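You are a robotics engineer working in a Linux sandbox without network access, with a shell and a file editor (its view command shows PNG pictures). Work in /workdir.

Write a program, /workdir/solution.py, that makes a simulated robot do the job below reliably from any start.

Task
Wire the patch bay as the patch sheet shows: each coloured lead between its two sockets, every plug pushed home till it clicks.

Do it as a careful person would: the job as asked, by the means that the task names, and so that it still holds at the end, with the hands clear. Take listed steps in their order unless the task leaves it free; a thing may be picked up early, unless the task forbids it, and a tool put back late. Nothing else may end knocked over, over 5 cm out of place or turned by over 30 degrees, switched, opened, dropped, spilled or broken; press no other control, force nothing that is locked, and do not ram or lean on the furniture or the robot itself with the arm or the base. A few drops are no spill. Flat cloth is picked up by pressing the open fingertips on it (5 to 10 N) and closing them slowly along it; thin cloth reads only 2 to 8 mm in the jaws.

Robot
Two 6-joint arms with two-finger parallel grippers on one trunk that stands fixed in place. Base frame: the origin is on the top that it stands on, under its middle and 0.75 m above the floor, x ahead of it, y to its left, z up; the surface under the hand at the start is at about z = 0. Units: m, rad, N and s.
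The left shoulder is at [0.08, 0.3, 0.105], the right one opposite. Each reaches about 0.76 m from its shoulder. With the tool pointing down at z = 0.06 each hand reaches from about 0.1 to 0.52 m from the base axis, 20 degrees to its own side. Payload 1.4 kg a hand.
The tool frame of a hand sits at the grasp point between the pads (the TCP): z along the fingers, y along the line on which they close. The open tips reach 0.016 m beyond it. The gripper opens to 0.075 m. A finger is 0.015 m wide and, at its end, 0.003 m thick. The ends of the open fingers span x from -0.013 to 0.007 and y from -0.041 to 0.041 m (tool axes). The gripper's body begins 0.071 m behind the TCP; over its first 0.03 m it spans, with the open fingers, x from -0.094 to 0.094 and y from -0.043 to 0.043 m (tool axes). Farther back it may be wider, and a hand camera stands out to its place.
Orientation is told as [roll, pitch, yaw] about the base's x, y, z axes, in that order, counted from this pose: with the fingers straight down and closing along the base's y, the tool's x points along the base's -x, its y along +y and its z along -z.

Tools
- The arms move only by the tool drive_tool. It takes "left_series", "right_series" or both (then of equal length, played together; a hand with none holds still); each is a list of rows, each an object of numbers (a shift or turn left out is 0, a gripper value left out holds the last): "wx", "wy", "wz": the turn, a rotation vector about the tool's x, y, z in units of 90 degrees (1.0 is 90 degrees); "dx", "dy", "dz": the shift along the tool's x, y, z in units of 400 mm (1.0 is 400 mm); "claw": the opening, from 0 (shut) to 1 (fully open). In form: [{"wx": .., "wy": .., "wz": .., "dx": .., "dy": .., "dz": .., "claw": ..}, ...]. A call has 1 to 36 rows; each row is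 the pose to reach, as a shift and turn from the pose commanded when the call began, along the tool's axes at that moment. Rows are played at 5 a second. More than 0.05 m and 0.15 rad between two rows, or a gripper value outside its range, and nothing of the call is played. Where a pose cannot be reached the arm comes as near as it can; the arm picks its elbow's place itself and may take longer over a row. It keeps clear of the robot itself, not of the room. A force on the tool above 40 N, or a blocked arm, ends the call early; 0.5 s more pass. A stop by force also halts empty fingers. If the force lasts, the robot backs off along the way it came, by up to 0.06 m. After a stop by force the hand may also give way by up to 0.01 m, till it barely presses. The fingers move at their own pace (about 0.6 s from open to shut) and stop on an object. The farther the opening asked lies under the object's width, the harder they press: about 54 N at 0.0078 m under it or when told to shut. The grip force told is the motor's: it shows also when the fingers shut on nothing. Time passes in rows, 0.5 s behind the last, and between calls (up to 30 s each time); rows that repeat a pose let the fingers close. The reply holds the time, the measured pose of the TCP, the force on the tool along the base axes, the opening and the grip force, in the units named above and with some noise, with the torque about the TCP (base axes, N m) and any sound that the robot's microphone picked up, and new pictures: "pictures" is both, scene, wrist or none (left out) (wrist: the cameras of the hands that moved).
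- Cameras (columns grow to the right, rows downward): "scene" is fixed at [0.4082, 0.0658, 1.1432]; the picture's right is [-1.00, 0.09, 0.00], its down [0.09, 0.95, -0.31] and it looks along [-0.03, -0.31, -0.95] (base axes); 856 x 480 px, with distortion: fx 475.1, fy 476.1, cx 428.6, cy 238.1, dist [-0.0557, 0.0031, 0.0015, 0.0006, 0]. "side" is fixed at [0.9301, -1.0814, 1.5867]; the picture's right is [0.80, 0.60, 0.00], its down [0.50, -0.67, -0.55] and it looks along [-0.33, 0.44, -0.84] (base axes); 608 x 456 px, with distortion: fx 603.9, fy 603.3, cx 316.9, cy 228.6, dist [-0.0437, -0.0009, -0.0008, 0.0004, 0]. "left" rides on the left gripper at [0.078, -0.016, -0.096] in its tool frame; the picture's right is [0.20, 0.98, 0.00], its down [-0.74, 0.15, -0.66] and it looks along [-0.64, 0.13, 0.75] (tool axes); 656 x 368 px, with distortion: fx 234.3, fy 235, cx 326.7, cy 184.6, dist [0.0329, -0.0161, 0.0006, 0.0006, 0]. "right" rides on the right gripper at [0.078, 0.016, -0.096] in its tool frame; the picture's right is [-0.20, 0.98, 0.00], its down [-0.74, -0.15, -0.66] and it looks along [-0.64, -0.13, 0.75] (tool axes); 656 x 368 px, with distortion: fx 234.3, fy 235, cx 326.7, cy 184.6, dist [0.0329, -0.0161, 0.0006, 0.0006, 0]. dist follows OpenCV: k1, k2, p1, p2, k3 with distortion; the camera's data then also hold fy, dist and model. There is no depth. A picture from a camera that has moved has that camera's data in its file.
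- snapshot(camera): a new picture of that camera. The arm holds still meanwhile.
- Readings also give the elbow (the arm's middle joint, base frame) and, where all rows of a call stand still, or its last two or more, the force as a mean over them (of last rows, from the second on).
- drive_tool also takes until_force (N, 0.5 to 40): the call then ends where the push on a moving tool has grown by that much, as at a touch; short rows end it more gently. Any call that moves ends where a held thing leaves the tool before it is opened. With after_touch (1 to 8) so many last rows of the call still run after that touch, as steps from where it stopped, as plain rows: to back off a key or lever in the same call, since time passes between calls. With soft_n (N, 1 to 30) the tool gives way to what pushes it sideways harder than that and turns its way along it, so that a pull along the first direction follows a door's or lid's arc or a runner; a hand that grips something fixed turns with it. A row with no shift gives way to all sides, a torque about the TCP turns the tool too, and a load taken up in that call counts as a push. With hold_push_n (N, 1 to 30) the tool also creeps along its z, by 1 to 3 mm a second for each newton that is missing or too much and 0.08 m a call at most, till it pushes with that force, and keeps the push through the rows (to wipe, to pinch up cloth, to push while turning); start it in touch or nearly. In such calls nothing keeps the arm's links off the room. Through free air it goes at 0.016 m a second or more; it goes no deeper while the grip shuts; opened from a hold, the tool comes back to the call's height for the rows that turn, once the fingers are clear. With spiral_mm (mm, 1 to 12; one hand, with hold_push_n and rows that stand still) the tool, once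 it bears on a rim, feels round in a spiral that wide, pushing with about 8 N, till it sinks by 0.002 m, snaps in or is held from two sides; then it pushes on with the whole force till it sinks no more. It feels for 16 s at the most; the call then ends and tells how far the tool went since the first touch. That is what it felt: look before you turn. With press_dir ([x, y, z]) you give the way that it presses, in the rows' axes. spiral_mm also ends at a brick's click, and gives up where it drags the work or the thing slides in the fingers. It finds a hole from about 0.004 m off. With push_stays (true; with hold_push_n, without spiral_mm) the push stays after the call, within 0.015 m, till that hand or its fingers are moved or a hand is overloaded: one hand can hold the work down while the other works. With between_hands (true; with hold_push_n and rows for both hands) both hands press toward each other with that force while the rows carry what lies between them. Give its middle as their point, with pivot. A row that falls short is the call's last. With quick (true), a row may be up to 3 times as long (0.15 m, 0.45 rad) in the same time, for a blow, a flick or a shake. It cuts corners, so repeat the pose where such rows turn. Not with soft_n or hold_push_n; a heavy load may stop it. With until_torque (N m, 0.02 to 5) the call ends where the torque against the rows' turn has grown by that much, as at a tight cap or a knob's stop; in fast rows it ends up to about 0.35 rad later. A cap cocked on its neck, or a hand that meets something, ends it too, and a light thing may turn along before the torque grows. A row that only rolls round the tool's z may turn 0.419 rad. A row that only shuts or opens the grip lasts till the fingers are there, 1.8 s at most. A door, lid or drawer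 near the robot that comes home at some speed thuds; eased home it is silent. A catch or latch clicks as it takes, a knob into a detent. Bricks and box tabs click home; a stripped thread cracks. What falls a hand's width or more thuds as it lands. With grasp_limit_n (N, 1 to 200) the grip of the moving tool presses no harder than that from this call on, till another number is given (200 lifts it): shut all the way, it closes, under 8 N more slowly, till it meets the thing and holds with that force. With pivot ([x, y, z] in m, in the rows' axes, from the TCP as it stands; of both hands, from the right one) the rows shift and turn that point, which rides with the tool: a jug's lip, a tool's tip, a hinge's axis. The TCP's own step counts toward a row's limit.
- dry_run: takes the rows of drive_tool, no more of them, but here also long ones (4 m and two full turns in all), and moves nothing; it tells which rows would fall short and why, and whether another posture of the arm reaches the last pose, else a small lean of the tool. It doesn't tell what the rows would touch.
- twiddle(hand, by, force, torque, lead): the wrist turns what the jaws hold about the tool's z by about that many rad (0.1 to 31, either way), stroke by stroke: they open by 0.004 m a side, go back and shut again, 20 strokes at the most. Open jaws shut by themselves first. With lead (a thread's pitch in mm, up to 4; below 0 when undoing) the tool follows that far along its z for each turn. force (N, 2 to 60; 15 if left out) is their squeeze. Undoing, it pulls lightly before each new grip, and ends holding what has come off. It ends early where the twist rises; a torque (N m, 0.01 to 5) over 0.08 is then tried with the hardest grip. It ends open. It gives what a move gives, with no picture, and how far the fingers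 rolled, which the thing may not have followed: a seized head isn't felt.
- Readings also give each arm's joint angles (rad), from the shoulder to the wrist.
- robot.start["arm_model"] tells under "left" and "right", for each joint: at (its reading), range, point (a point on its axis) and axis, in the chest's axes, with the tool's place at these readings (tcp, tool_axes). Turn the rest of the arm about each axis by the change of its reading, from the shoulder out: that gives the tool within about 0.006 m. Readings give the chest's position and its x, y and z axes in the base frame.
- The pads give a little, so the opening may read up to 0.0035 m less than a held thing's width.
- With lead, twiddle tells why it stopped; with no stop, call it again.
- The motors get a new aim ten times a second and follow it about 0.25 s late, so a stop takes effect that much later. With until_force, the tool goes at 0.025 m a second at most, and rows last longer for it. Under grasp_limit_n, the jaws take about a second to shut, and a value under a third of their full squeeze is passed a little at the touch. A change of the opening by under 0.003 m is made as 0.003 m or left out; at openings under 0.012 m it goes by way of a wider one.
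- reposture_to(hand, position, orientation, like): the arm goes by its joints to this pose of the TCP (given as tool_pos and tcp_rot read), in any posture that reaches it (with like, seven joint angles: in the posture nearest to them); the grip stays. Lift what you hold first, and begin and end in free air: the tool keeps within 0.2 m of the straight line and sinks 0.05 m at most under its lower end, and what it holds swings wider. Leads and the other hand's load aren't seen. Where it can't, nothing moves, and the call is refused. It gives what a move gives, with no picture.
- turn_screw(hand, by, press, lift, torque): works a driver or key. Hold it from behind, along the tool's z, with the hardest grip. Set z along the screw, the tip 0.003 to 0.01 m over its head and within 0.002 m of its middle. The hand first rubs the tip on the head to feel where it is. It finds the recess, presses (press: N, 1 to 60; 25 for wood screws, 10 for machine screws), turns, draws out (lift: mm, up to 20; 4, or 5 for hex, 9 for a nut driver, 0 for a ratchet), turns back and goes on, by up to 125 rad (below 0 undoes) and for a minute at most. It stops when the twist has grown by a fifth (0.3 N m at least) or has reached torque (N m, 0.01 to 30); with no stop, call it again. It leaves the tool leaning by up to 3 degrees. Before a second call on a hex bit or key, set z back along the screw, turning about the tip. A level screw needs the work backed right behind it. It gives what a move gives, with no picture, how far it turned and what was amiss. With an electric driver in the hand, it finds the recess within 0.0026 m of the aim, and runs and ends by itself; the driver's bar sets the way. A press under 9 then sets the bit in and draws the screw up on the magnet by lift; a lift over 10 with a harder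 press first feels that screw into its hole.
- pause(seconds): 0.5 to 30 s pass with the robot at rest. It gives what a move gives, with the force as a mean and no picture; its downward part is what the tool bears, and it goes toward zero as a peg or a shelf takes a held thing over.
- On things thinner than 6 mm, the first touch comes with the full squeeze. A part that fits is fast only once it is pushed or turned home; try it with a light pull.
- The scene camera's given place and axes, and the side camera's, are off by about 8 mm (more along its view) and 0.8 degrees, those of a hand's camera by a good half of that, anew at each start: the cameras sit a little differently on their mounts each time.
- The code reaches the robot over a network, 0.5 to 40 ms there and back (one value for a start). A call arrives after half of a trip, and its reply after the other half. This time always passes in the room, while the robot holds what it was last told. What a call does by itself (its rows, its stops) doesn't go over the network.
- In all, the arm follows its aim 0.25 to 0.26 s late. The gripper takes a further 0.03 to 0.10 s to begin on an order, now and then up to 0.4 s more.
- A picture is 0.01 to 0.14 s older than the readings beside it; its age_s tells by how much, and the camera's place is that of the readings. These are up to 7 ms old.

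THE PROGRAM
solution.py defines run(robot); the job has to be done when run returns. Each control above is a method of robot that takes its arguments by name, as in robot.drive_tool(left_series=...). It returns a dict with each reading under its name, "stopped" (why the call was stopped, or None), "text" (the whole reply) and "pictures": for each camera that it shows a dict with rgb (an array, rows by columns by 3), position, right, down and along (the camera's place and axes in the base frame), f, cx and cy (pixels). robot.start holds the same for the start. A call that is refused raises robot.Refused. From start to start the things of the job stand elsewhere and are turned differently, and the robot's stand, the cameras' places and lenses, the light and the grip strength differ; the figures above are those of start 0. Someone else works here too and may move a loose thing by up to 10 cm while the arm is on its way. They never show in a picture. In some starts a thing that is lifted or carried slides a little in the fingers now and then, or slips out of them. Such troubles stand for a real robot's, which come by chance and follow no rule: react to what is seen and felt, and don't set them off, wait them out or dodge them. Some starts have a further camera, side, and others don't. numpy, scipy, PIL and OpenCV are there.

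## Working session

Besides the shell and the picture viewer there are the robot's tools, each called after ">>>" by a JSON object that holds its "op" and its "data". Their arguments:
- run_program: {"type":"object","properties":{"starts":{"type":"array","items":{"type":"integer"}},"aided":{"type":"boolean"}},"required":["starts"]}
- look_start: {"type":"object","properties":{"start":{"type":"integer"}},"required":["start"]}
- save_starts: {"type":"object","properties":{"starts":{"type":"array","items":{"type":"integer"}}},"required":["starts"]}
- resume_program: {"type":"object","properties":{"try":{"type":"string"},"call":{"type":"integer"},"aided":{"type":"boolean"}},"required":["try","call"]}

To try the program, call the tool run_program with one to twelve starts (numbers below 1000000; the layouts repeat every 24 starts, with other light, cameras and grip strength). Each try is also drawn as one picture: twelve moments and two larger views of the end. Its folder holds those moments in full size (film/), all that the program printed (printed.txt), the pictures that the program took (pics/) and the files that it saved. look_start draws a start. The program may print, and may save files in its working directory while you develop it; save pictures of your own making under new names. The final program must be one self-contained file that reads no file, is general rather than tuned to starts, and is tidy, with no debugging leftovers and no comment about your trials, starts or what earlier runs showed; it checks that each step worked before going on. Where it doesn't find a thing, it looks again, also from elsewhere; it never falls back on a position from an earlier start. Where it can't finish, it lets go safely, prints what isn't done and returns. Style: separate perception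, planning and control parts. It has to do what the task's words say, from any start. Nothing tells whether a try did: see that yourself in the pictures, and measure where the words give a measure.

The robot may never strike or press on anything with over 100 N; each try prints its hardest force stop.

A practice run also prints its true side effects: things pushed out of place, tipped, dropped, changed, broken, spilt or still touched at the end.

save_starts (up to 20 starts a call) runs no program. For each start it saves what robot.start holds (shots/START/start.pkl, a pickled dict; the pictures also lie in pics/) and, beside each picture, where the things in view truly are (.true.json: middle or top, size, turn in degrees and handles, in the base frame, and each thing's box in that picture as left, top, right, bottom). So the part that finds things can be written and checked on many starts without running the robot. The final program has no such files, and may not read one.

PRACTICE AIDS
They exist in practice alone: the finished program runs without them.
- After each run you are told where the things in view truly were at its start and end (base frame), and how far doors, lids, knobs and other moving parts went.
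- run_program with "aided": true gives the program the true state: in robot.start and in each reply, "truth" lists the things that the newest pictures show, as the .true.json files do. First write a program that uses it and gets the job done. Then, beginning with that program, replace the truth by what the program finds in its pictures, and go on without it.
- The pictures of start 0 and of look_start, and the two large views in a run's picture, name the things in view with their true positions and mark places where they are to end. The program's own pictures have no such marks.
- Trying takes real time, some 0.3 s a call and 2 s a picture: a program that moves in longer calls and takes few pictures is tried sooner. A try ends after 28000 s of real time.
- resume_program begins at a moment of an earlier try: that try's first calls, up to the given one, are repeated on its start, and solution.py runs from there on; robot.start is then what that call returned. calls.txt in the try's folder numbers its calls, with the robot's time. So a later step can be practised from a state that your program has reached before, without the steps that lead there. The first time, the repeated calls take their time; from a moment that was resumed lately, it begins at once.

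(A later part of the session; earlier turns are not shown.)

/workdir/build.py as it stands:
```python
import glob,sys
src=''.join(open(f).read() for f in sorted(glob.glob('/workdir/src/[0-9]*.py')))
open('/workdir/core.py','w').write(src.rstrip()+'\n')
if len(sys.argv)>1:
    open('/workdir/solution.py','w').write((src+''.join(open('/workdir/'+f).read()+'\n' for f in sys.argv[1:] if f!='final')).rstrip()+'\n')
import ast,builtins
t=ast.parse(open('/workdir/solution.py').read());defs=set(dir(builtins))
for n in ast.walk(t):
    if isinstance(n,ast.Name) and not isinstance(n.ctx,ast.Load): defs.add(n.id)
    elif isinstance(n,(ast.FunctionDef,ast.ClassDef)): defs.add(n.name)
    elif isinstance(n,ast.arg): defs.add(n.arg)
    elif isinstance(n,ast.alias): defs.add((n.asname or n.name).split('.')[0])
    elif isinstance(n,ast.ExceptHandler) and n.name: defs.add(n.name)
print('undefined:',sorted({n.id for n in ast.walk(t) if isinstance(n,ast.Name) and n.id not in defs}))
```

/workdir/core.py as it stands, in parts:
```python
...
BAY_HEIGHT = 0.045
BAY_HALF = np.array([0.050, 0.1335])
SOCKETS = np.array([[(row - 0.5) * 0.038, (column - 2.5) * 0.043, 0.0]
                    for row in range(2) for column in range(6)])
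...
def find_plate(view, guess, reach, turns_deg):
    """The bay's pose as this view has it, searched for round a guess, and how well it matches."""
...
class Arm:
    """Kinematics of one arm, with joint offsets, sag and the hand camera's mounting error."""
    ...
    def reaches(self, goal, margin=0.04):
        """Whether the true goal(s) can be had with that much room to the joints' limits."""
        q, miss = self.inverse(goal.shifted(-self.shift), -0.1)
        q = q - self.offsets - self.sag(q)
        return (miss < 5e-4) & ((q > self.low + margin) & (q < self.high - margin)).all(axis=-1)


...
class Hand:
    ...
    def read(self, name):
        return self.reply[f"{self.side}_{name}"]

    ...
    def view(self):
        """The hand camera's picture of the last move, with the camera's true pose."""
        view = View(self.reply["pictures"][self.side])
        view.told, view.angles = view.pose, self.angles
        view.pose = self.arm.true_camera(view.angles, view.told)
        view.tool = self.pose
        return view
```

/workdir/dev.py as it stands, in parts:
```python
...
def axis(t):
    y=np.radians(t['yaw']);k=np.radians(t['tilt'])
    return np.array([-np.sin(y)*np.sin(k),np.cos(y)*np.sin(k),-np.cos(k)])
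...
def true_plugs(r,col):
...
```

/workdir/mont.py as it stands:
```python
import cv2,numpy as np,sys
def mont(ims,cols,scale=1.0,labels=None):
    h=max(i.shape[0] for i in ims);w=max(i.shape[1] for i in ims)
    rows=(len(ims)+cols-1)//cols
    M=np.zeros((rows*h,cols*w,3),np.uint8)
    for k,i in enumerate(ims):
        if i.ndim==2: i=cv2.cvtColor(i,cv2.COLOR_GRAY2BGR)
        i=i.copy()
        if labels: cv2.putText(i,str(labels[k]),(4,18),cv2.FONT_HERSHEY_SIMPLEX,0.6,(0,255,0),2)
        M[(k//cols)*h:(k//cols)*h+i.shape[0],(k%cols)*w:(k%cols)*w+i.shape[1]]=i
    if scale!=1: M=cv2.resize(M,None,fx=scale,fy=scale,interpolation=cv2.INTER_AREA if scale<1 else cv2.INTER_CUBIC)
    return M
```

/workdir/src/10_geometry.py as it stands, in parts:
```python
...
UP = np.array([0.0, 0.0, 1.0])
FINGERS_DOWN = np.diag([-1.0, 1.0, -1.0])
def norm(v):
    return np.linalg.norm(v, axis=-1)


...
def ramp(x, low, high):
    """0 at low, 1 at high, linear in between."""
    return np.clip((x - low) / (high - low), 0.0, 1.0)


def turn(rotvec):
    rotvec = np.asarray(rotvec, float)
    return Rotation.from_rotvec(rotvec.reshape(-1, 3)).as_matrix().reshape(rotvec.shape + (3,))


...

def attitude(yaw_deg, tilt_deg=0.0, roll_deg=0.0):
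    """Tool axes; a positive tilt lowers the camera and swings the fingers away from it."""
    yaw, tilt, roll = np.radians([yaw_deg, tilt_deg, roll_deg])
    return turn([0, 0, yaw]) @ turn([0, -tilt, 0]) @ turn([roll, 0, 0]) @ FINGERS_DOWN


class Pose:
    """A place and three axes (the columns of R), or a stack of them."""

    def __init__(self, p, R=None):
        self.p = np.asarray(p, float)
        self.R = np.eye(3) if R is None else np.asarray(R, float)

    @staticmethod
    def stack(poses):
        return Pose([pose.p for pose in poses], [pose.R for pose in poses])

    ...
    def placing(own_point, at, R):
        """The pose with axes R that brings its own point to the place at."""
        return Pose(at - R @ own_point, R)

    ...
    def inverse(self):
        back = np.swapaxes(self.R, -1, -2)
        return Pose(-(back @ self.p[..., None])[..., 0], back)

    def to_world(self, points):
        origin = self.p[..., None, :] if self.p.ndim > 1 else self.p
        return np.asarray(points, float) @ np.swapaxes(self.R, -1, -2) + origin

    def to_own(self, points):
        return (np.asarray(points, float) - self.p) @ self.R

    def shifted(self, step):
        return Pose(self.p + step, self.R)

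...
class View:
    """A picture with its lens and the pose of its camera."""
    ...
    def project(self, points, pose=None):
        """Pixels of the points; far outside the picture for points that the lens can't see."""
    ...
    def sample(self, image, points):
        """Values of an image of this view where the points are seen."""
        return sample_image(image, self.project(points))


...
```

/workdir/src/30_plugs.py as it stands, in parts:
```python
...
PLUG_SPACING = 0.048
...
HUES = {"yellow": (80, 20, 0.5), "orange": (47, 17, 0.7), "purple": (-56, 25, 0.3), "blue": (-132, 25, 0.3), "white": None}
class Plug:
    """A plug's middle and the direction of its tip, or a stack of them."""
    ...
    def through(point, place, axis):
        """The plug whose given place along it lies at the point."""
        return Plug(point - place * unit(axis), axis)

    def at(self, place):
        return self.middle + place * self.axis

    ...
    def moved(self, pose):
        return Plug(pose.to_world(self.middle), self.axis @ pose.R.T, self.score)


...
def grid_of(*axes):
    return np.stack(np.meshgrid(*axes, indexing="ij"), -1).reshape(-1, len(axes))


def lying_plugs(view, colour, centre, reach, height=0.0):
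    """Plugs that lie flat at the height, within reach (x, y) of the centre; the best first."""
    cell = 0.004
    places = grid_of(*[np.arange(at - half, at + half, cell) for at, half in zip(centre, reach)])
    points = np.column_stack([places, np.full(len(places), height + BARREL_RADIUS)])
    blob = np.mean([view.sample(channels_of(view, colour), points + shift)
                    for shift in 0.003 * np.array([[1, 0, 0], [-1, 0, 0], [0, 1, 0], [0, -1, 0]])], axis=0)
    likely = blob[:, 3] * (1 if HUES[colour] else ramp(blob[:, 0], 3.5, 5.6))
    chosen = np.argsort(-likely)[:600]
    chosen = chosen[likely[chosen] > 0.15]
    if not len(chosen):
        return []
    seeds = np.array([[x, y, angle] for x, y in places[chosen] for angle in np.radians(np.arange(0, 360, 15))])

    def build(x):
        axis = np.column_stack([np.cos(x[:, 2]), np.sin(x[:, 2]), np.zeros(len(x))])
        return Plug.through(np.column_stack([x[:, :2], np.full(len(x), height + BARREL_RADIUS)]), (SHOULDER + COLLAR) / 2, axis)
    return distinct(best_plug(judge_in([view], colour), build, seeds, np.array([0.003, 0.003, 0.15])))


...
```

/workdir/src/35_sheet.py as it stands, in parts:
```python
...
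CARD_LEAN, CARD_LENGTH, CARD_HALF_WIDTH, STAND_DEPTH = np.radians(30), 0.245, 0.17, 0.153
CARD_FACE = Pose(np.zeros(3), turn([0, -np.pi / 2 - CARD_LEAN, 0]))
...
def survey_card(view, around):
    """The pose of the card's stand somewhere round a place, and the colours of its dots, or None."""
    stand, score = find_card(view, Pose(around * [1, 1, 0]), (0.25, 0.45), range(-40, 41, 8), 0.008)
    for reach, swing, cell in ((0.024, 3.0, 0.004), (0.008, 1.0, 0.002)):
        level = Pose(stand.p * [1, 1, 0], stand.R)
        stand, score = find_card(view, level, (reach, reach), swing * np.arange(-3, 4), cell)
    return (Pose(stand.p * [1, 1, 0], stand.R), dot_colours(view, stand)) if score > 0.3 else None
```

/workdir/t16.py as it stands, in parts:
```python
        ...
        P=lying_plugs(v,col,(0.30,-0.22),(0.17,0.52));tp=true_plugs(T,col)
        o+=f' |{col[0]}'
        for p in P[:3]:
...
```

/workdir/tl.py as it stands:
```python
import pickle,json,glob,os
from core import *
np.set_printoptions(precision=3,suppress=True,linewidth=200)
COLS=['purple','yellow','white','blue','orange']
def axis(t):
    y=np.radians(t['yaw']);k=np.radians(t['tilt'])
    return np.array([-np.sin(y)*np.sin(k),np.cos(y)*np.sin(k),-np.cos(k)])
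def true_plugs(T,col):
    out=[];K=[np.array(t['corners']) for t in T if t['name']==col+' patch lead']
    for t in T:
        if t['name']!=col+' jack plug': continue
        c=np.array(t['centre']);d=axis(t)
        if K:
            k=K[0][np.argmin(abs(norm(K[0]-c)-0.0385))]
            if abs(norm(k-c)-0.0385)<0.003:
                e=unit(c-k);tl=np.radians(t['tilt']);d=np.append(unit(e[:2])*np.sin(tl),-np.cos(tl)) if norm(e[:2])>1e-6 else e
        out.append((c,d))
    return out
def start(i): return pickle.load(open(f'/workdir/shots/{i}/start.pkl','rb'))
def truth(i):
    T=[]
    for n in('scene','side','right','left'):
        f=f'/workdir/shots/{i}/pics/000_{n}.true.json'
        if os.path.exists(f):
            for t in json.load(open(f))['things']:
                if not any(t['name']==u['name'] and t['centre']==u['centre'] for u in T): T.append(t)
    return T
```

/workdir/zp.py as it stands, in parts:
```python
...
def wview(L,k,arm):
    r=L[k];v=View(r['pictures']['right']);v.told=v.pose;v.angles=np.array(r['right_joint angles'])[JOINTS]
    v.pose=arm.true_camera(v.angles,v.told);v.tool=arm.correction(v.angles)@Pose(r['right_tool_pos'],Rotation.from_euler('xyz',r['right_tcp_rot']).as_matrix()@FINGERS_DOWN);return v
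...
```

```bash
cd /workdir; sed -i 's/if score > 0.3 else None/if score > 0.42 else None/' src/35_sheet.py
cat > src/55_room.py <<'E'
# =============================================================================
# Planning: what the hand has to keep clear of
# =============================================================================

PAD = np.array([-0.004, 0.0, 0.012])
FINGERTIP = np.array([-0.003, 0.0, 0.016])
CAMERA = np.array([0.078, 0.016, -0.096])
ARCH_TOP = 0.22


def ahead(heading_deg):
    angle = np.radians(heading_deg)
    return np.stack([np.cos(angle), np.sin(angle), np.zeros_like(angle)], -1)


def heading_of(vector):
    return np.degrees(np.arctan2(vector[..., 1], vector[..., 0]))


def stance_of(pose):
    """Heading and tilt of the tool, in degrees."""
    heading = heading_of(np.cross(pose.R[:, 1], UP))
    return heading, np.degrees(np.arctan2(pose.R[:, 2] @ ahead(heading), -pose.R[2, 2]))


def tool_at(point, place, heading, tilt):
    """The tool pose(s) with that heading and tilt that bring a point of the tool to the place."""
    return Pose.placing(point, place, attitude(heading, tilt))


def hand_spheres(width):
    """Centres and radii of spheres along the edges of the fingers, the palm and the camera, in the tool's frame."""
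    spheres = [(x, side * (width / 2 + 0.003 + 0.022 * part), 0.016 - 0.087 * part, 0.0)
               for part in np.linspace(0, 1, 6) for side in (-1, 1)
               for x in np.linspace(0.007, -0.013 - 0.082 * part, 2 + round(2 * part))]
    spheres += [(x, y, z, 0.0) for x in (-0.095, -0.05, 0.0) for y in (-0.043, 0.0, 0.043) for z in (-0.071, -0.101)]
    spheres += [(0.085, 0.016, -0.105, 0.028), (0.04, 0.008, -0.115, 0.025), (0.0, 0.0, -0.13, 0.04), (0.0, 0.0, -0.19, 0.04)]
    spheres = np.array(spheres)
    return spheres[:, :3], spheres[:, 3]


class Room:
    """The bay, the sheet's stand and the robot's own trunk and shoulder."""

    def __init__(self, bay, stand, shoulder):
        self.bay, self.stand, self.shoulder = bay, stand, shoulder
        self.holes = bay.to_world(SOCKETS)

    def gaps(self, points, headroom=0.0):
        """How far points are from the nearest of these things; headroom makes the bay that much taller."""
        own = self.bay.to_own(points)
        beyond = np.concatenate([abs(own[..., :2]) - BAY_HALF, own[..., 2:] - headroom], -1)
        bay = norm(np.maximum(beyond, 0)) + np.minimum(beyond.max(axis=-1), 0)
        own = self.stand.to_own(points)
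        beyond = np.stack([own[..., 0] * np.cos(CARD_LEAN) + own[..., 2] * np.sin(CARD_LEAN), -own[..., 0] - STAND_DEPTH,
                           abs(own[..., 1]) - CARD_HALF_WIDTH, own[..., 2] - CARD_LENGTH * np.cos(CARD_LEAN)], -1)
        stand = norm(np.maximum(beyond, 0)) + np.minimum(beyond.max(axis=-1), 0)
        shoulder = np.maximum(norm(points[..., :2] - self.shoulder[:2]) - 0.06, points[..., 2] - 0.17)
        return np.minimum.reduce([bay, stand, shoulder, norm(points[..., :2]) - 0.088])

    def clearance(self, poses, width=0.03, headroom=0.0):
        """How far the hand is from the nearest of these things at the pose(s)."""
        centres, radii = hand_spheres(width)
        return (self.gaps(poses.to_world(centres), headroom) - radii).min(axis=-1)

    def blank_out(self, view):
        """Mark the bay and the sheet in a view as no place for a lead that lies on the table."""
        box = grid_of([-1, 1], [-1, 1], [-1, 0]) * np.append(BAY_HALF - 0.002, BAY_HEIGHT)
        card = (self.stand @ CARD_FACE).to_world(grid_of([0.005, CARD_LENGTH], [-CARD_HALF_WIDTH, CARD_HALF_WIDTH], [0]))
        for corners in (self.bay.to_world(box), card):
            shares = np.linspace(0, 1, 12)[:, None, None, None]
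            edges = (shares * corners[:, None] + (1 - shares) * corners).reshape(-1, 3)
            own = view.pose.to_own(edges)
            edges = edges[norm(own[:, :2]) < 1.85 * own[:, 2]]
            if len(edges) > 2:
                cv2.fillConvexPoly(view.open, cv2.convexHull(view.project(edges).astype(np.int32)), 0.0)


E
cat > src/60_table.py <<'E'
# =============================================================================
# Planning: moves over the table
# =============================================================================

GRIP_PLACE = -0.015
STEEP = -34.0


def on_table(place, heading, tilt):
    """Tool pose(s) with the pads over the place and the fingertips just on the table."""
    pose = tool_at(PAD, place, heading, tilt)
    lowest = pose.to_world([[-0.011, 0, 0.016], [0.005, 0, 0.016]])[..., 2].min(axis=-1)
    return pose.shifted(-lowest[..., None] * UP)


def wrapped(degrees):
    return (degrees + 180) % 360 - 180


class TablePlanner:
    """Finds reachable, clear poses to look at a lead, take a plug, drag it, and stand it up.

    A plug can be set into a socket only if it was taken steeply, from beyond its cable end. The wrist
    allows that near the shoulder alone, so a lead that lies farther out is first dragged to a stage there.
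    """

    def __init__(self, arm, room):
        self.arm, self.room = arm, room
        spots = grid_of(room.bay.p[0] + np.arange(-0.13, 0.061, 0.019), room.bay.p[1] + np.arange(-0.38, 0.381, 0.019),
                        [0.0], np.arange(-70, 71, 10.0))
        spots = spots[room.gaps(spots[:, :3]) > 0.035]
        spots = spots[self.feasible(on_table(spots[:, :3], spots[:, 3], STEEP), 0.012, 0.075)]
        self.stages = spots[room.gaps(spots[:, :3] - 0.055 * ahead(spots[:, 3])) > 0.012]

    def feasible(self, poses, gap, margin=0.05):
        good = self.room.clearance(poses) > gap
        if good.any():
            good[good] = self.arm.reaches(poses[good], margin)
        return good

    def first_feasible(self, paths, gap, margin=0.05):
        """The number of the first of the paths whose poses are all feasible, or None."""
        for start in range(0, len(paths.p), 60):
            good = self.feasible(paths[start:start + 60], gap, margin).all(axis=-1)
            if good.any():
                return start + int(good.argmax())
        return None

    def viewpoint(self, target, distance, heading):
        """A pose from which the hand's camera sees the target clear of the fingers."""
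        tries = grid_of(np.arange(-120, 121, 15.0), [-10.0, 0.0, 10.0, 20.0, 30.0], [0.012, 0.06], [0.0, 0.05, 0.1])
        tries = tries[np.argsort(abs(tries[:, 0] - heading) / 30 + abs(tries[:, 1]) / 12 + 20 * tries[:, 2] + 25 * tries[:, 3])]
        seen = np.column_stack([tries[:, 2], np.zeros(len(tries)), distance + tries[:, 3]])
        R = attitude(tries[:, 0], tries[:, 1])
        poses = Pose(target - (R @ seen[..., None])[..., 0], R)
        best = self.first_feasible(poses[:, None], 0.02)
        return None if best is None else poses[best]

    def steepest(self, place, heading, least):
        """The pose with the pads at the place that is tilted back as far as the wrist allows."""
        poses = tool_at(PAD, place, heading, np.arange(least, 45.0))
        return poses[int(self.arm.reaches(poses, 0.05).argmax())]

    def grasp(self, plugs, handicaps):
        """The plug to take, and the heading and tilt to take it with; None if none can be had."""
        tries = grid_of(np.arange(len(plugs)), [0, -9, 9, 180], np.append([STEEP, STEEP + 1.5], np.arange(STEEP + 3, 35, 4)))
        which, skew, tilts = tries[:, 0].astype(int), tries[:, 1], tries[:, 2]
        costs = np.array(handicaps)[which] + np.minimum(abs(skew), 60) + tilts + 20 * (tilts > STEEP + 3)
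        order = np.argsort(costs, kind="stable")
        which, tilts = which[order], tilts[order]
        headings = wrapped(np.array([heading_of(-plug.axis) for plug in plugs])[which] + skew[order])
        poses = on_table(np.array([plug.at(GRIP_PLACE) for plug in plugs])[which], headings, tilts)
        best = self.first_feasible(poses[:, None], 0.003, 0.045)
        return None if best is None else (plugs[which[best]], headings[best], tilts[best])

    def drag(self, pose, plug, side, others):
        """Poses that drag the plug in the jaws to a stage, or that at least turn it toward one."""
        place = plug.at(GRIP_PLACE) * [1, 1, 0]
        heading, tilt = stance_of(pose)
        spots, swing = self.stages[:, :3], wrapped(self.stages[:, 3] - heading_of(-plug.axis))
        partner = spots + side * PLUG_SPACING * ahead(self.stages[:, 3] + 90)
        costs = norm(spots - place) + 0.0012 * abs(swing) + 3 * np.maximum(0.025 - self.room.gaps(partner), 0)
        for other in others:
            costs += 2 * np.maximum(0.04 - norm(spots - other * [1, 1, 0]), 0)
        costs += 0.1 * (norm(spots - place) + 0.0012 * abs(swing) < 0.02)
        order = np.argsort(costs)[:400]
        parts = np.linspace(0, 1, 7)[1:]
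        for share in (1.0, 0.6, 0.3, 0.0):
            places = place + parts[:, None] * (spots[order] - place)[:, None]
            paths = on_table(places, heading + share * swing[order, None] * parts, tilt)
            paths = paths[(self.room.gaps(places) > 0.008).all(axis=1)]
            best = self.first_feasible(paths, 0.002, 0.0)
            if best is not None:
                return list(paths[best])
        return None

    def raising(self, pose, held, side):
        """Poses that stand the held plug upright close over the table, so that the lead keeps its shape."""
        heading, tilt = stance_of(pose)
        start = pose.to_world(held.tip)
        tries = grid_of(np.arange(-0.02, 0.2, 0.02), np.arange(-0.12, 0.121, 0.02), np.arange(-60, 61, 10.0))
        ends = start * [1, 1, 0] + np.column_stack([tries[:, :2], np.full(len(tries), 0.022)])
        partner = ends * [1, 1, 0] + side * 0.055 * ahead(tries[:, 2] + 90)
        costs = norm(tries[:, :2] - [0.04, 0]) + 0.001 * abs(tries[:, 2] - heading)
        costs += 3 * np.maximum(0.04 - self.room.gaps(partner), 0) + 3 * np.maximum(ends[:, 0] - self.room.bay.p[0] - 0.08, 0)
        order = np.argsort(costs)[:900]
        parts = np.array([0.3, 0.5, 0.75, 1.0])
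        paths = tool_at(held.tip, start + 0.008 * UP + parts[:, None] * (ends[order] - start)[:, None],
                        heading + parts * (tries[order, 2:] - heading), tilt + parts * (upright_tilt(held) - tilt))
        best = self.first_feasible(paths, 0.008, 0.03)
        return None if best is None else list(paths[best])


def upright_tilt(held):
    """The tool's tilt at which the plug in its jaws points straight down."""
    return np.degrees(np.arctan2(held.axis[0], held.axis[2]))


E
python3 - <<'E'
s=open('/workdir/src/10_geometry.py').read()
old=s[s.index('def attitude'):s.index('class Pose')]
new='''def attitude(heading_deg, tilt_deg=0.0, roll_deg=0.0):
    """Tool axes; a positive tilt lowers the camera and swings the fingers away from it."""
    heading, tilt, roll = (np.radians(angle)[..., None] for angle in (heading_deg, tilt_deg, roll_deg))
    return turn(heading * UP) @ turn(tilt * [0, -1, 0]) @ turn(roll * [1, 0, 0]) @ FINGERS_DOWN


'''
s=s.replace(old,new)
s=s.replace('''        return Pose(at - R @ own_point, R)''','''        p = at - R @ own_point
        return Pose(p, np.broadcast_to(R, p.shape + (3,)))''')
open('/workdir/src/10_geometry.py','w').write(s)
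s=open('/workdir/src/30_plugs.py').read()
s=s.replace("likely = blob[:, 3] * (1 if HUES[colour] else ramp(blob[:, 0], 3.5, 5.6))","likely = blob[:, 3] * view.sample(view.open, points) * (1 if HUES[colour] else ramp(blob[:, 0], 3.5, 5.6))")
open('/workdir/src/30_plugs.py','w').write(s)
E
python3 build.py final; cat > t17.py <<'E'
from zp import *
import time
SIDE=dict(white=1,blue=1,yellow=-1,orange=-1,purple=-1)
for s in range(24):
    S=start(s);v=View(S['pictures']['scene']);T=truth(s);arm=Arm(S,'right')
    seen,sc=find_plate(v,Pose([0.3,-0.25,BAY_HEIGHT]),0.2,range(-6,7,1));bay=Pose([0.29,-0.2905+0.05*(s==8),0.045]);v.pose=bay@seen.inverse()@v.pose
    f=survey_card(v,bay.p+[-0.1,-0.1,0]);stand=f[0] if f else Pose([0.17,-0.55,0])
    room=Room(bay,stand,arm.points[0]);t=time.time();tp=TablePlanner(arm,room);o=f'{s}{"" if f else "?"} '
    if s==0: print(len(tp.stages),time.time()-t,arm.points[0])
    for col in SIDE:
        P=[Plug(c,d) for c,d in true_plugs(T,col)]
        if len(P)<2: o+=' |-';continue
        sd=[np.sign((P[1-i].middle-P[i].middle)@np.cross(UP,-P[i].axis)) for i in (0,1)]
        vp=tp.viewpoint((P[0].middle+P[1].middle)/2,0.12,0)
        g=tp.grasp(P,[0 if x==SIDE[col] else 25 for x in sd]);o+=f' |{col[0]} '+('NOVIEW ' if vp is None else '')
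        if g is None: o+='NONE';continue
        p,hd,tl=g;i=P.index(p);pose=on_table(p.at(GRIP_PLACE),hd,tl);o+=f'{tl:.0f}'+('' if sd[i]==SIDE[col] else 'W')
        if tl>STEEP+3 or sd[i]!=SIDE[col]:
            d=tp.drag(pose,p,sd[i],[])
            if d is None: o+=' NODRAG';continue
            o+=f' d{norm(d[-1].p-pose.p)*1000:.0f}/{stance_of(d[-1])[0]-hd:.0f}';hd=stance_of(d[-1])[0];g=d[-1].to_world(PAD);pose=on_table(g,hd,STEEP);p=Plug.through(g*[1,1,0]+[0,0,0.007],GRIP_PLACE,-ahead(hd))
        held=p.moved(pose.inverse());r=tp.raising(pose,held,SIDE[col])
        o+=' NORAISE' if r is None else f' r{norm((r[-1].to_world(held.tip)-p.tip)[:2])*1000:.0f}/{stance_of(r[-1])[0]:.0f}'
    print(o,round(time.time()-t,1))
E
python3 t17.py
```

```text
undefined: []
958 0.27550745010375977 [ 0.06  -0.3    0.064]
0?  |w -34 r40/20 |b -34 r40/-20 |y -31 r40/-60 |o -34 r40/0 |p -15 d35/10 r40/30 0.4
1?  |w -15 d1/56 r45/10 |b -34 r60/-30 |y -34 r60/-30 |o -34 r40/0 |p -19 d5/40 r80/20 0.5
2  |w -15 d38/-24 r40/-30 |b -19 d41/-3 r40/-30 |y -34 r120/0 |o -34 r126/-20 |p -23 d9/18 r60/30 0.9
3  |w -19 d12/-49 r40/-20 |b -34 r40/20 |y -34 r40/-40 |o 13 d64/-55 r45/-20 |p -34 r60/30 0.4
4?  |w -34 r40/20 |b -34 r40/-30 |y -31 r40/10 |o 13 d49/-38 r45/-20 |p -15 d27/22 r40/30 0.5
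5  |w -34W d12/14 r122/-30 |b -32 r60/-20 |y -34W d12/-15 r120/-10 |o 1W d13/-20 r40/-20 |p -34 r80/20 0.6
6?  |w -34 r40/10 |b -23 d4/-22 r80/-20 |y -34W d57/4 r60/-50 |o 13 d41/-42 r40/-20 |p -7 d46/43 r40/30 0.6
7  |w -3 d57/48 r45/10 |b -23 d9/-25 r40/50 |y -34 r89/-30 |o -27W d52/-10 r40/-10 |p -11 d17/44 r40/20 0.5
8?  |w -34W d11/12 r72/30 |b -11 d6/-38 r40/-20 |y -34 r80/10 |o -34 NORAISE |p -31 r40/20 0.8
9?  |w -34W d18/-3 r100/10 |b -34 r146/-20 |y -23 d13/34 r60/20 |o -34 NORAISE |p -11 d11/47 r40/30 0.8
10  |w -34W d18/6 r40/20 |b -34 r63/-20 |y -27 d15/22 r40/20 |o 21 d106/-51 r40/-10 |p -19 d7/32 r40/20 0.5
11  |w -34 r40/-30 |b -34 r152/-20 |y -34 r40/10 |o -3 d16/-33 r40/-20 |p -32 r60/10 0.5
12  |w -34W d19/7 r122/-30 |b -15 d13/-25 r40/-20 |y -34 r80/-20 |o 9 d78/-41 r60/-10 |p -34 r40/30 0.5
13  |w -34W d13/-6 r60/-30 |b -15 d23/-17 r40/-30 |y -23 d8/30 r40/30 |o 21 d92/-59 r45/-20 |p -19 d4/18 r40/30 0.5
14  |w -34W d34/-10 NORAISE |b -15 d39/-7 r40/-30 |y -34W d12/7 r40/10 |o -19 d7/-28 r40/-20 |p -23 d6/25 r40/20 0.5
15  |w -19 d95/4 r161/-20 |b -15 d15/-33 r40/-20 |y -34 r40/40 |o -34 r40/0 |p -34 r100/30 0.5
16?  |w -34 r40/20 |b -32 r63/-20 |y -34 r80/0 |o -34 r72/-10 |p -31 r80/20 0.5
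17?  |w -34 r40/10 |b -34 r63/40 |y -34 r40/30 |o -34W d24/-10 r60/-10 |p -19 d18/25 r60/20 0.4
18?  |w -34 r40/20 |b -15 d5/-49 r40/-20 |y -23 d7/37 r60/20 |o -34 NORAISE |p -3 d49/65 r40/30 0.8
19?  |w -34 r20/10 |b -34 r152/-20 |y -32 r40/30 |o -34 NORAISE |p -34 r80/-40 0.8
20  |w -34 r40/20 |b -34 r40/-20 |y -23 d7/29 r40/20 |o 1 d94/-5 r72/0 |p -23 d9/29 r80/10 0.5
21  |w -34 r40/20 |b -19 d15/-18 r40/-20 |y -34 r82/-20 |o -32 NORAISE |p -34 r40/10 0.8
22  |w -34W d22/-1 r40/20 |b -23 d15/-23 r141/30 |y -31 r40/20 |o 5 d45/-33 r40/-10 |p -34 r60/30 0.6
23  |w -34 r40/20 |b -34 r134/-20 |y -32 r60/-30 |o 29 d109/-59 r45/-20 |p -34W d10/11 r40/20 0.6
```

```bash
cd /workdir; python3 - <<'E'
s=open('/workdir/src/60_table.py').read()
s=s.replace("tries = grid_of(np.arange(-0.02, 0.2, 0.02), np.arange(-0.12, 0.121, 0.02), np.arange(-60, 61, 10.0))","tries = grid_of(np.arange(-0.02, 0.2, 0.02), np.arange(-0.2, 0.21, 0.02), np.arange(-60, 61, 10.0))")
s=s.replace("order = np.argsort(costs)[:900]","order = np.argsort(costs)")
s=s.replace("def drag(self, pose, plug, side, others):","def drag(self, pose, plug, side, others, least):")
s=s.replace('''        costs = norm(spots - place) + 0.0012 * abs(swing) + 3 * np.maximum(0.025 - self.room.gaps(partner), 0)
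''','''        costs = norm(spots - place) + 0.0012 * abs(swing)
        costs += 0.2 * (costs < least) + 3 * np.maximum(0.025 - self.room.gaps(partner), 0)
''').replace('''        costs += 0.1 * (norm(spots - place) + 0.0012 * abs(swing) < 0.02)
''','')
open('/workdir/src/60_table.py','w').write(s)
E
python3 build.py final; sed -i 's/else 25 for/else 150 for/; s/sd\[i\],\[\])/sd[i],[],0.02)/' t17.py; python3 t17.py | cut -c1-150; python3 - <<'E'
from zp import *
S=start(18);arm=Arm(S,'right');T=truth(18);print(true_plugs(T,'orange'))
for c,d in true_plugs(T,'orange'):
  for t in (-34,-10,20,55):
    P=tool_at(PAD,c*[1,1,0]+[0,0,0.01+0.06*(t+34)/90],heading_of(-d),t);print(t,np.degrees(arm.inverse(P)[0]).round(),arm.inverse(P)[1].round(3))
E
```

```text
undefined: []
958 0.2376999855041504 [ 0.06  -0.3    0.064]
0?  |w -34 r40/20 |b -34 r40/-20 |y -31 r40/-60 |o -34 r40/0 |p -15 d35/10 r40/30 0.4
1?  |w -15 d1/56 r45/10 |b -34 r60/-30 |y -34 r60/-30 |o -34 r40/0 |p -19 d5/40 r80/20 0.4
2  |w -15 d38/-24 r40/-30 |b -19 d41/-3 r40/-30 |y -34 r120/0 |o -34 r126/-20 |p -23 d9/18 r60/30 0.7
3  |w -19 d12/-49 r40/-20 |b -34 r40/20 |y -34 r40/-40 |o 13 d64/-55 r45/-20 |p -34 r60/30 0.4
4?  |w -34 r40/20 |b -34 r40/-30 |y -31 r40/10 |o 13 d49/-38 r45/-20 |p -15 d27/22 r40/30 0.4
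5  |w -19 d35/24 r156/-10 |b -32 r45/-20 |y -3 d83/-6 r100/30 |o 29 d54/-18 r89/-30 |p -34 r80/20 0.6
6?  |w -34 r40/10 |b -23 d4/-22 r80/-20 |y -34W d57/4 r60/-50 |o 13 d41/-42 r40/-20 |p -7 d46/43 r40/30 0.5
7  |w -3 d57/48 r45/10 |b -23 d9/-25 r40/50 |y -34 r89/-30 |o -27W d52/-10 r40/-10 |p -11 d17/44 r40/20 0.5
8?  |w -3 d38/2 r82/30 |b -11 d6/-38 r40/-20 |y -34 r80/10 |o -34 NORAISE |p -31 r40/20 1.5
9?  |w -15 d8/25 r40/10 |b -34 r146/-20 |y -23 d13/34 r60/20 |o -34 NORAISE |p -11 d11/47 r40/30 1.6
10  |w -3 d30/5 r40/30 |b -34 r63/-20 |y -27 d15/22 r40/20 |o 21 d106/-51 r40/-10 |p -19 d7/32 r40/20 0.5
11  |w -34 r40/-30 |b -34 r152/-20 |y -34 r40/10 |o -3 d16/-33 r40/-20 |p -32 r60/10 0.5
12  |w -11 d7/27 r40/20 |b -15 d13/-25 r40/-20 |y -34 r80/-20 |o 9 d78/-41 r45/-10 |p -34 r40/30 0.5
13  |w -34W d13/-6 r60/-30 |b -15 d23/-17 r40/-30 |y -23 d8/30 r40/30 |o 21 d92/-59 r45/-20 |p -19 d4/18 r40/30 0.5
14  |w -34W d34/-10 r190/20 |b -15 d39/-7 r40/-30 |y -34W d12/7 r40/10 |o -19 d7/-28 r40/-20 |p -23 d6/25 r40/20 0.5
15  |w -19 d95/4 r161/-20 |b -15 d15/-33 r40/-20 |y -34 r40/40 |o -34 r40/0 |p -34 r100/30 0.5
16?  |w -34 r40/20 |b -32 r63/-20 |y -34 r80/0 |o -34 r72/-10 |p -31 r80/20 0.5
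17?  |w -34 r40/10 |b -34 r63/40 |y -34 r40/30 |o -7 d82/0 r72/0 |p -19 d18/25 r60/20 0.4
18?  |w -34 r40/20 |b -15 d5/-49 r40/-20 |y -23 d7/37 r60/20 |o -34 NORAISE |p -3 d49/65 r40/30 1.7
19?  |w -34 r45/10 |b -34 r152/-20 |y -32 r40/30 |o -34 NORAISE |p -34 r80/-40 1.8
20  |w -34 r40/20 |b -34 r40/-20 |y -23 d7/29 r40/20 |o 1 d94/-5 r72/0 |p -23 d9/29 r80/10 0.5
21  |w -34 r40/20 |b -19 d15/-18 r40/-20 |y -34 r82/-20 |o -32 r215/-30 |p -34 r40/10 1.3
22  |w 1 d31/19 r40/10 |b -23 d15/-23 r141/30 |y -31 r40/20 |o 5 d45/-33 r40/-10 |p -34 r60/30 0.6
23  |w -34 r40/20 |b -34 r134/-20 |y -32 r60/-30 |o 29 d109/-59 r45/-20 |p -15 d10/39 r63/30 0.6
[(array([0.326, 0.141, 0.007]), array([-0.999, -0.054, -0.   ])), (array([0.324, 0.189, 0.007]), array([-0.999, -0.054, -0.   ]))]
-34 [47. 74. 19. 88. 63. 52.] 0.043
-10 [53. 68. 21. 88. 82. 52.] 0.042
20 [ 61.  57.  35.  77. 107.  56.] 0.0
55 [ 72.  36.  79.  38. 140.  56.] 0.0
-34 [50. 82.  6. 88. 63. 53.] 0.062
-10 [56. 76.  6. 88. 81. 55.] 0.042
20 [ 64.  63.  26.  77. 107.  58.] 0.015
55 [ 74.  49.  57.  49. 141.  58.] 0.0
```

```bash
cd /workdir; python3 - <<'E'
s=open('t17.py').read()
s=s.replace("        if tl>STEEP+3 or sd[i]!=SIDE[col]:","        fl=ahead(hd)@p.axis>0;o+='F'*int(fl)\n        if tl>STEEP+3 or sd[i]!=SIDE[col] or fl:")
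s=s.replace("hd=stance_of(d[-1])[0];","hd=wrapped(heading_of(-p.axis)+stance_of(d[-1])[0]-hd);")
s=s.replace("stance_of(d[-1])[0]-hd:.0f","wrapped(stance_of(d[-1])[0]-hd):.0f")
open('t17.py','w').write(s)
E
python3 t17.py | cut -c1-170
```

```text
958 0.2686643600463867 [ 0.06  -0.3    0.064]
0?  |w -34 r40/20 |b -34 r40/-20 |y -31 r40/-60 |o -34 r40/0 |p -15 d35/10 r40/30 0.5
1?  |w -15 d1/56 r45/10 |b -34 r60/-30 |y -34 r60/-30 |o -34 r40/0 |p -19 d5/40 r80/20 0.5
2  |w -15 d38/-24 r40/-30 |b -19 d41/-3 r40/-30 |y -34 r120/0 |o -34 r126/-20 |p -23 d9/18 r60/30 0.9
3  |w -19 d12/-49 r40/-20 |b -34 r40/20 |y -34 r40/-40 |o 13 d64/-55 r45/-20 |p -34 r60/30 0.5
4?  |w -34 r40/20 |b -34 r40/-30 |y -31 r40/10 |o 13 d49/-38 r45/-20 |p -15 d27/22 r40/30 0.5
5  |w -19 d35/24 r156/-10 |b -32 r45/-20 |y -3 d83/-6 r100/30 |o 29 d54/-18 r40/-20 |p -34 r80/20 0.7
6?  |w -34 r40/10 |b -23 d4/-22 r80/-20 |y -34W d57/4 r60/-50 |o 13 d41/-42 r40/-20 |p -7 d46/43 r40/30 0.6
7  |w -3 d57/48 r45/10 |b -23 d9/-25 r40/50 |y -34 r89/-30 |o -27W d52/-10 r40/-10 |p -11 d17/44 r40/20 0.6
8?  |w -3 d38/2 r82/30 |b -11 d6/-38 r40/-20 |y -34 r80/10 |o -34F d89/-29 r45/-10 |p -31 r40/20 0.5
9?  |w -15 d8/25 r40/10 |b -34 r146/-20 |y -23 d13/34 r60/20 |o -34F d107/-4 r45/-10 |p -11 d11/47 r40/30 0.6
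10  |w -3 d30/5 r40/20 |b -34 r63/-20 |y -27 d15/22 r40/20 |o 21 d106/-51 r40/-10 |p -19 d7/32 r40/20 0.6
11  |w -34 r40/-30 |b -34 r152/-20 |y -34 r40/10 |o -3 d16/-33 r40/-20 |p -32 r60/10 0.6
12  |w -11 d7/27 r40/20 |b -15 d13/-25 r40/-20 |y -34 r80/-20 |o 9 d78/-41 r45/-10 |p -34 r40/30 0.5
13  |w -34W d13/-6 r60/-30 |b -15 d23/-17 r40/-30 |y -23 d8/30 r40/30 |o 21 d92/-59 r45/-20 |p -19 d4/18 r40/30 0.6
14  |w -34W d34/-10 r190/20 |b -15 d39/-7 r40/-30 |y -34W d12/7 r40/10 |o -19 d7/-28 r40/-20 |p -23 d6/25 r40/20 0.6
15  |w -19 d95/4 r161/-20 |b -15 d15/-33 r40/-20 |y -34 r40/40 |o -34 r40/0 |p -34 r100/30 0.6
16?  |w -34 r40/20 |b -32 r63/-20 |y -34 r80/0 |o -34 r72/-10 |p -31 r80/20 0.5
17?  |w -34 r40/10 |b -34 r63/40 |y -34 r40/30 |o -7 d82/0 r72/0 |p -19 d18/25 r60/20 0.5
18?  |w -34 r40/20 |b -15 d5/-49 r40/-20 |y -23 d7/37 r60/20 |o -34F d102/-33 r45/-20 |p -3 d49/65 r40/30 0.6
19?  |w -34 r45/10 |b -34 r152/-20 |y -32 r40/30 |o -34F d116/-32 r45/-20 |p -34 r80/-40 0.6
20  |w -34 r40/20 |b -34 r40/-20 |y -23 d7/29 r40/20 |o 1 d94/-5 r72/0 |p -23 d9/29 r80/10 0.5
21  |w -34 r40/20 |b -19 d15/-18 r40/-20 |y -34 r82/-20 |o -32 r215/-30 |p -34 r40/10 1.3
22  |w 1 d31/19 r40/10 |b -23 d15/-23 r141/30 |y -31 r40/20 |o 5 d45/-33 r40/-10 |p -34 r60/30 0.6
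23  |w -34 r40/20 |b -34 r134/-20 |y -32 r60/-30 |o 29 d109/-59 r45/-20 |p -15 d10/39 r63/30 0.6
```

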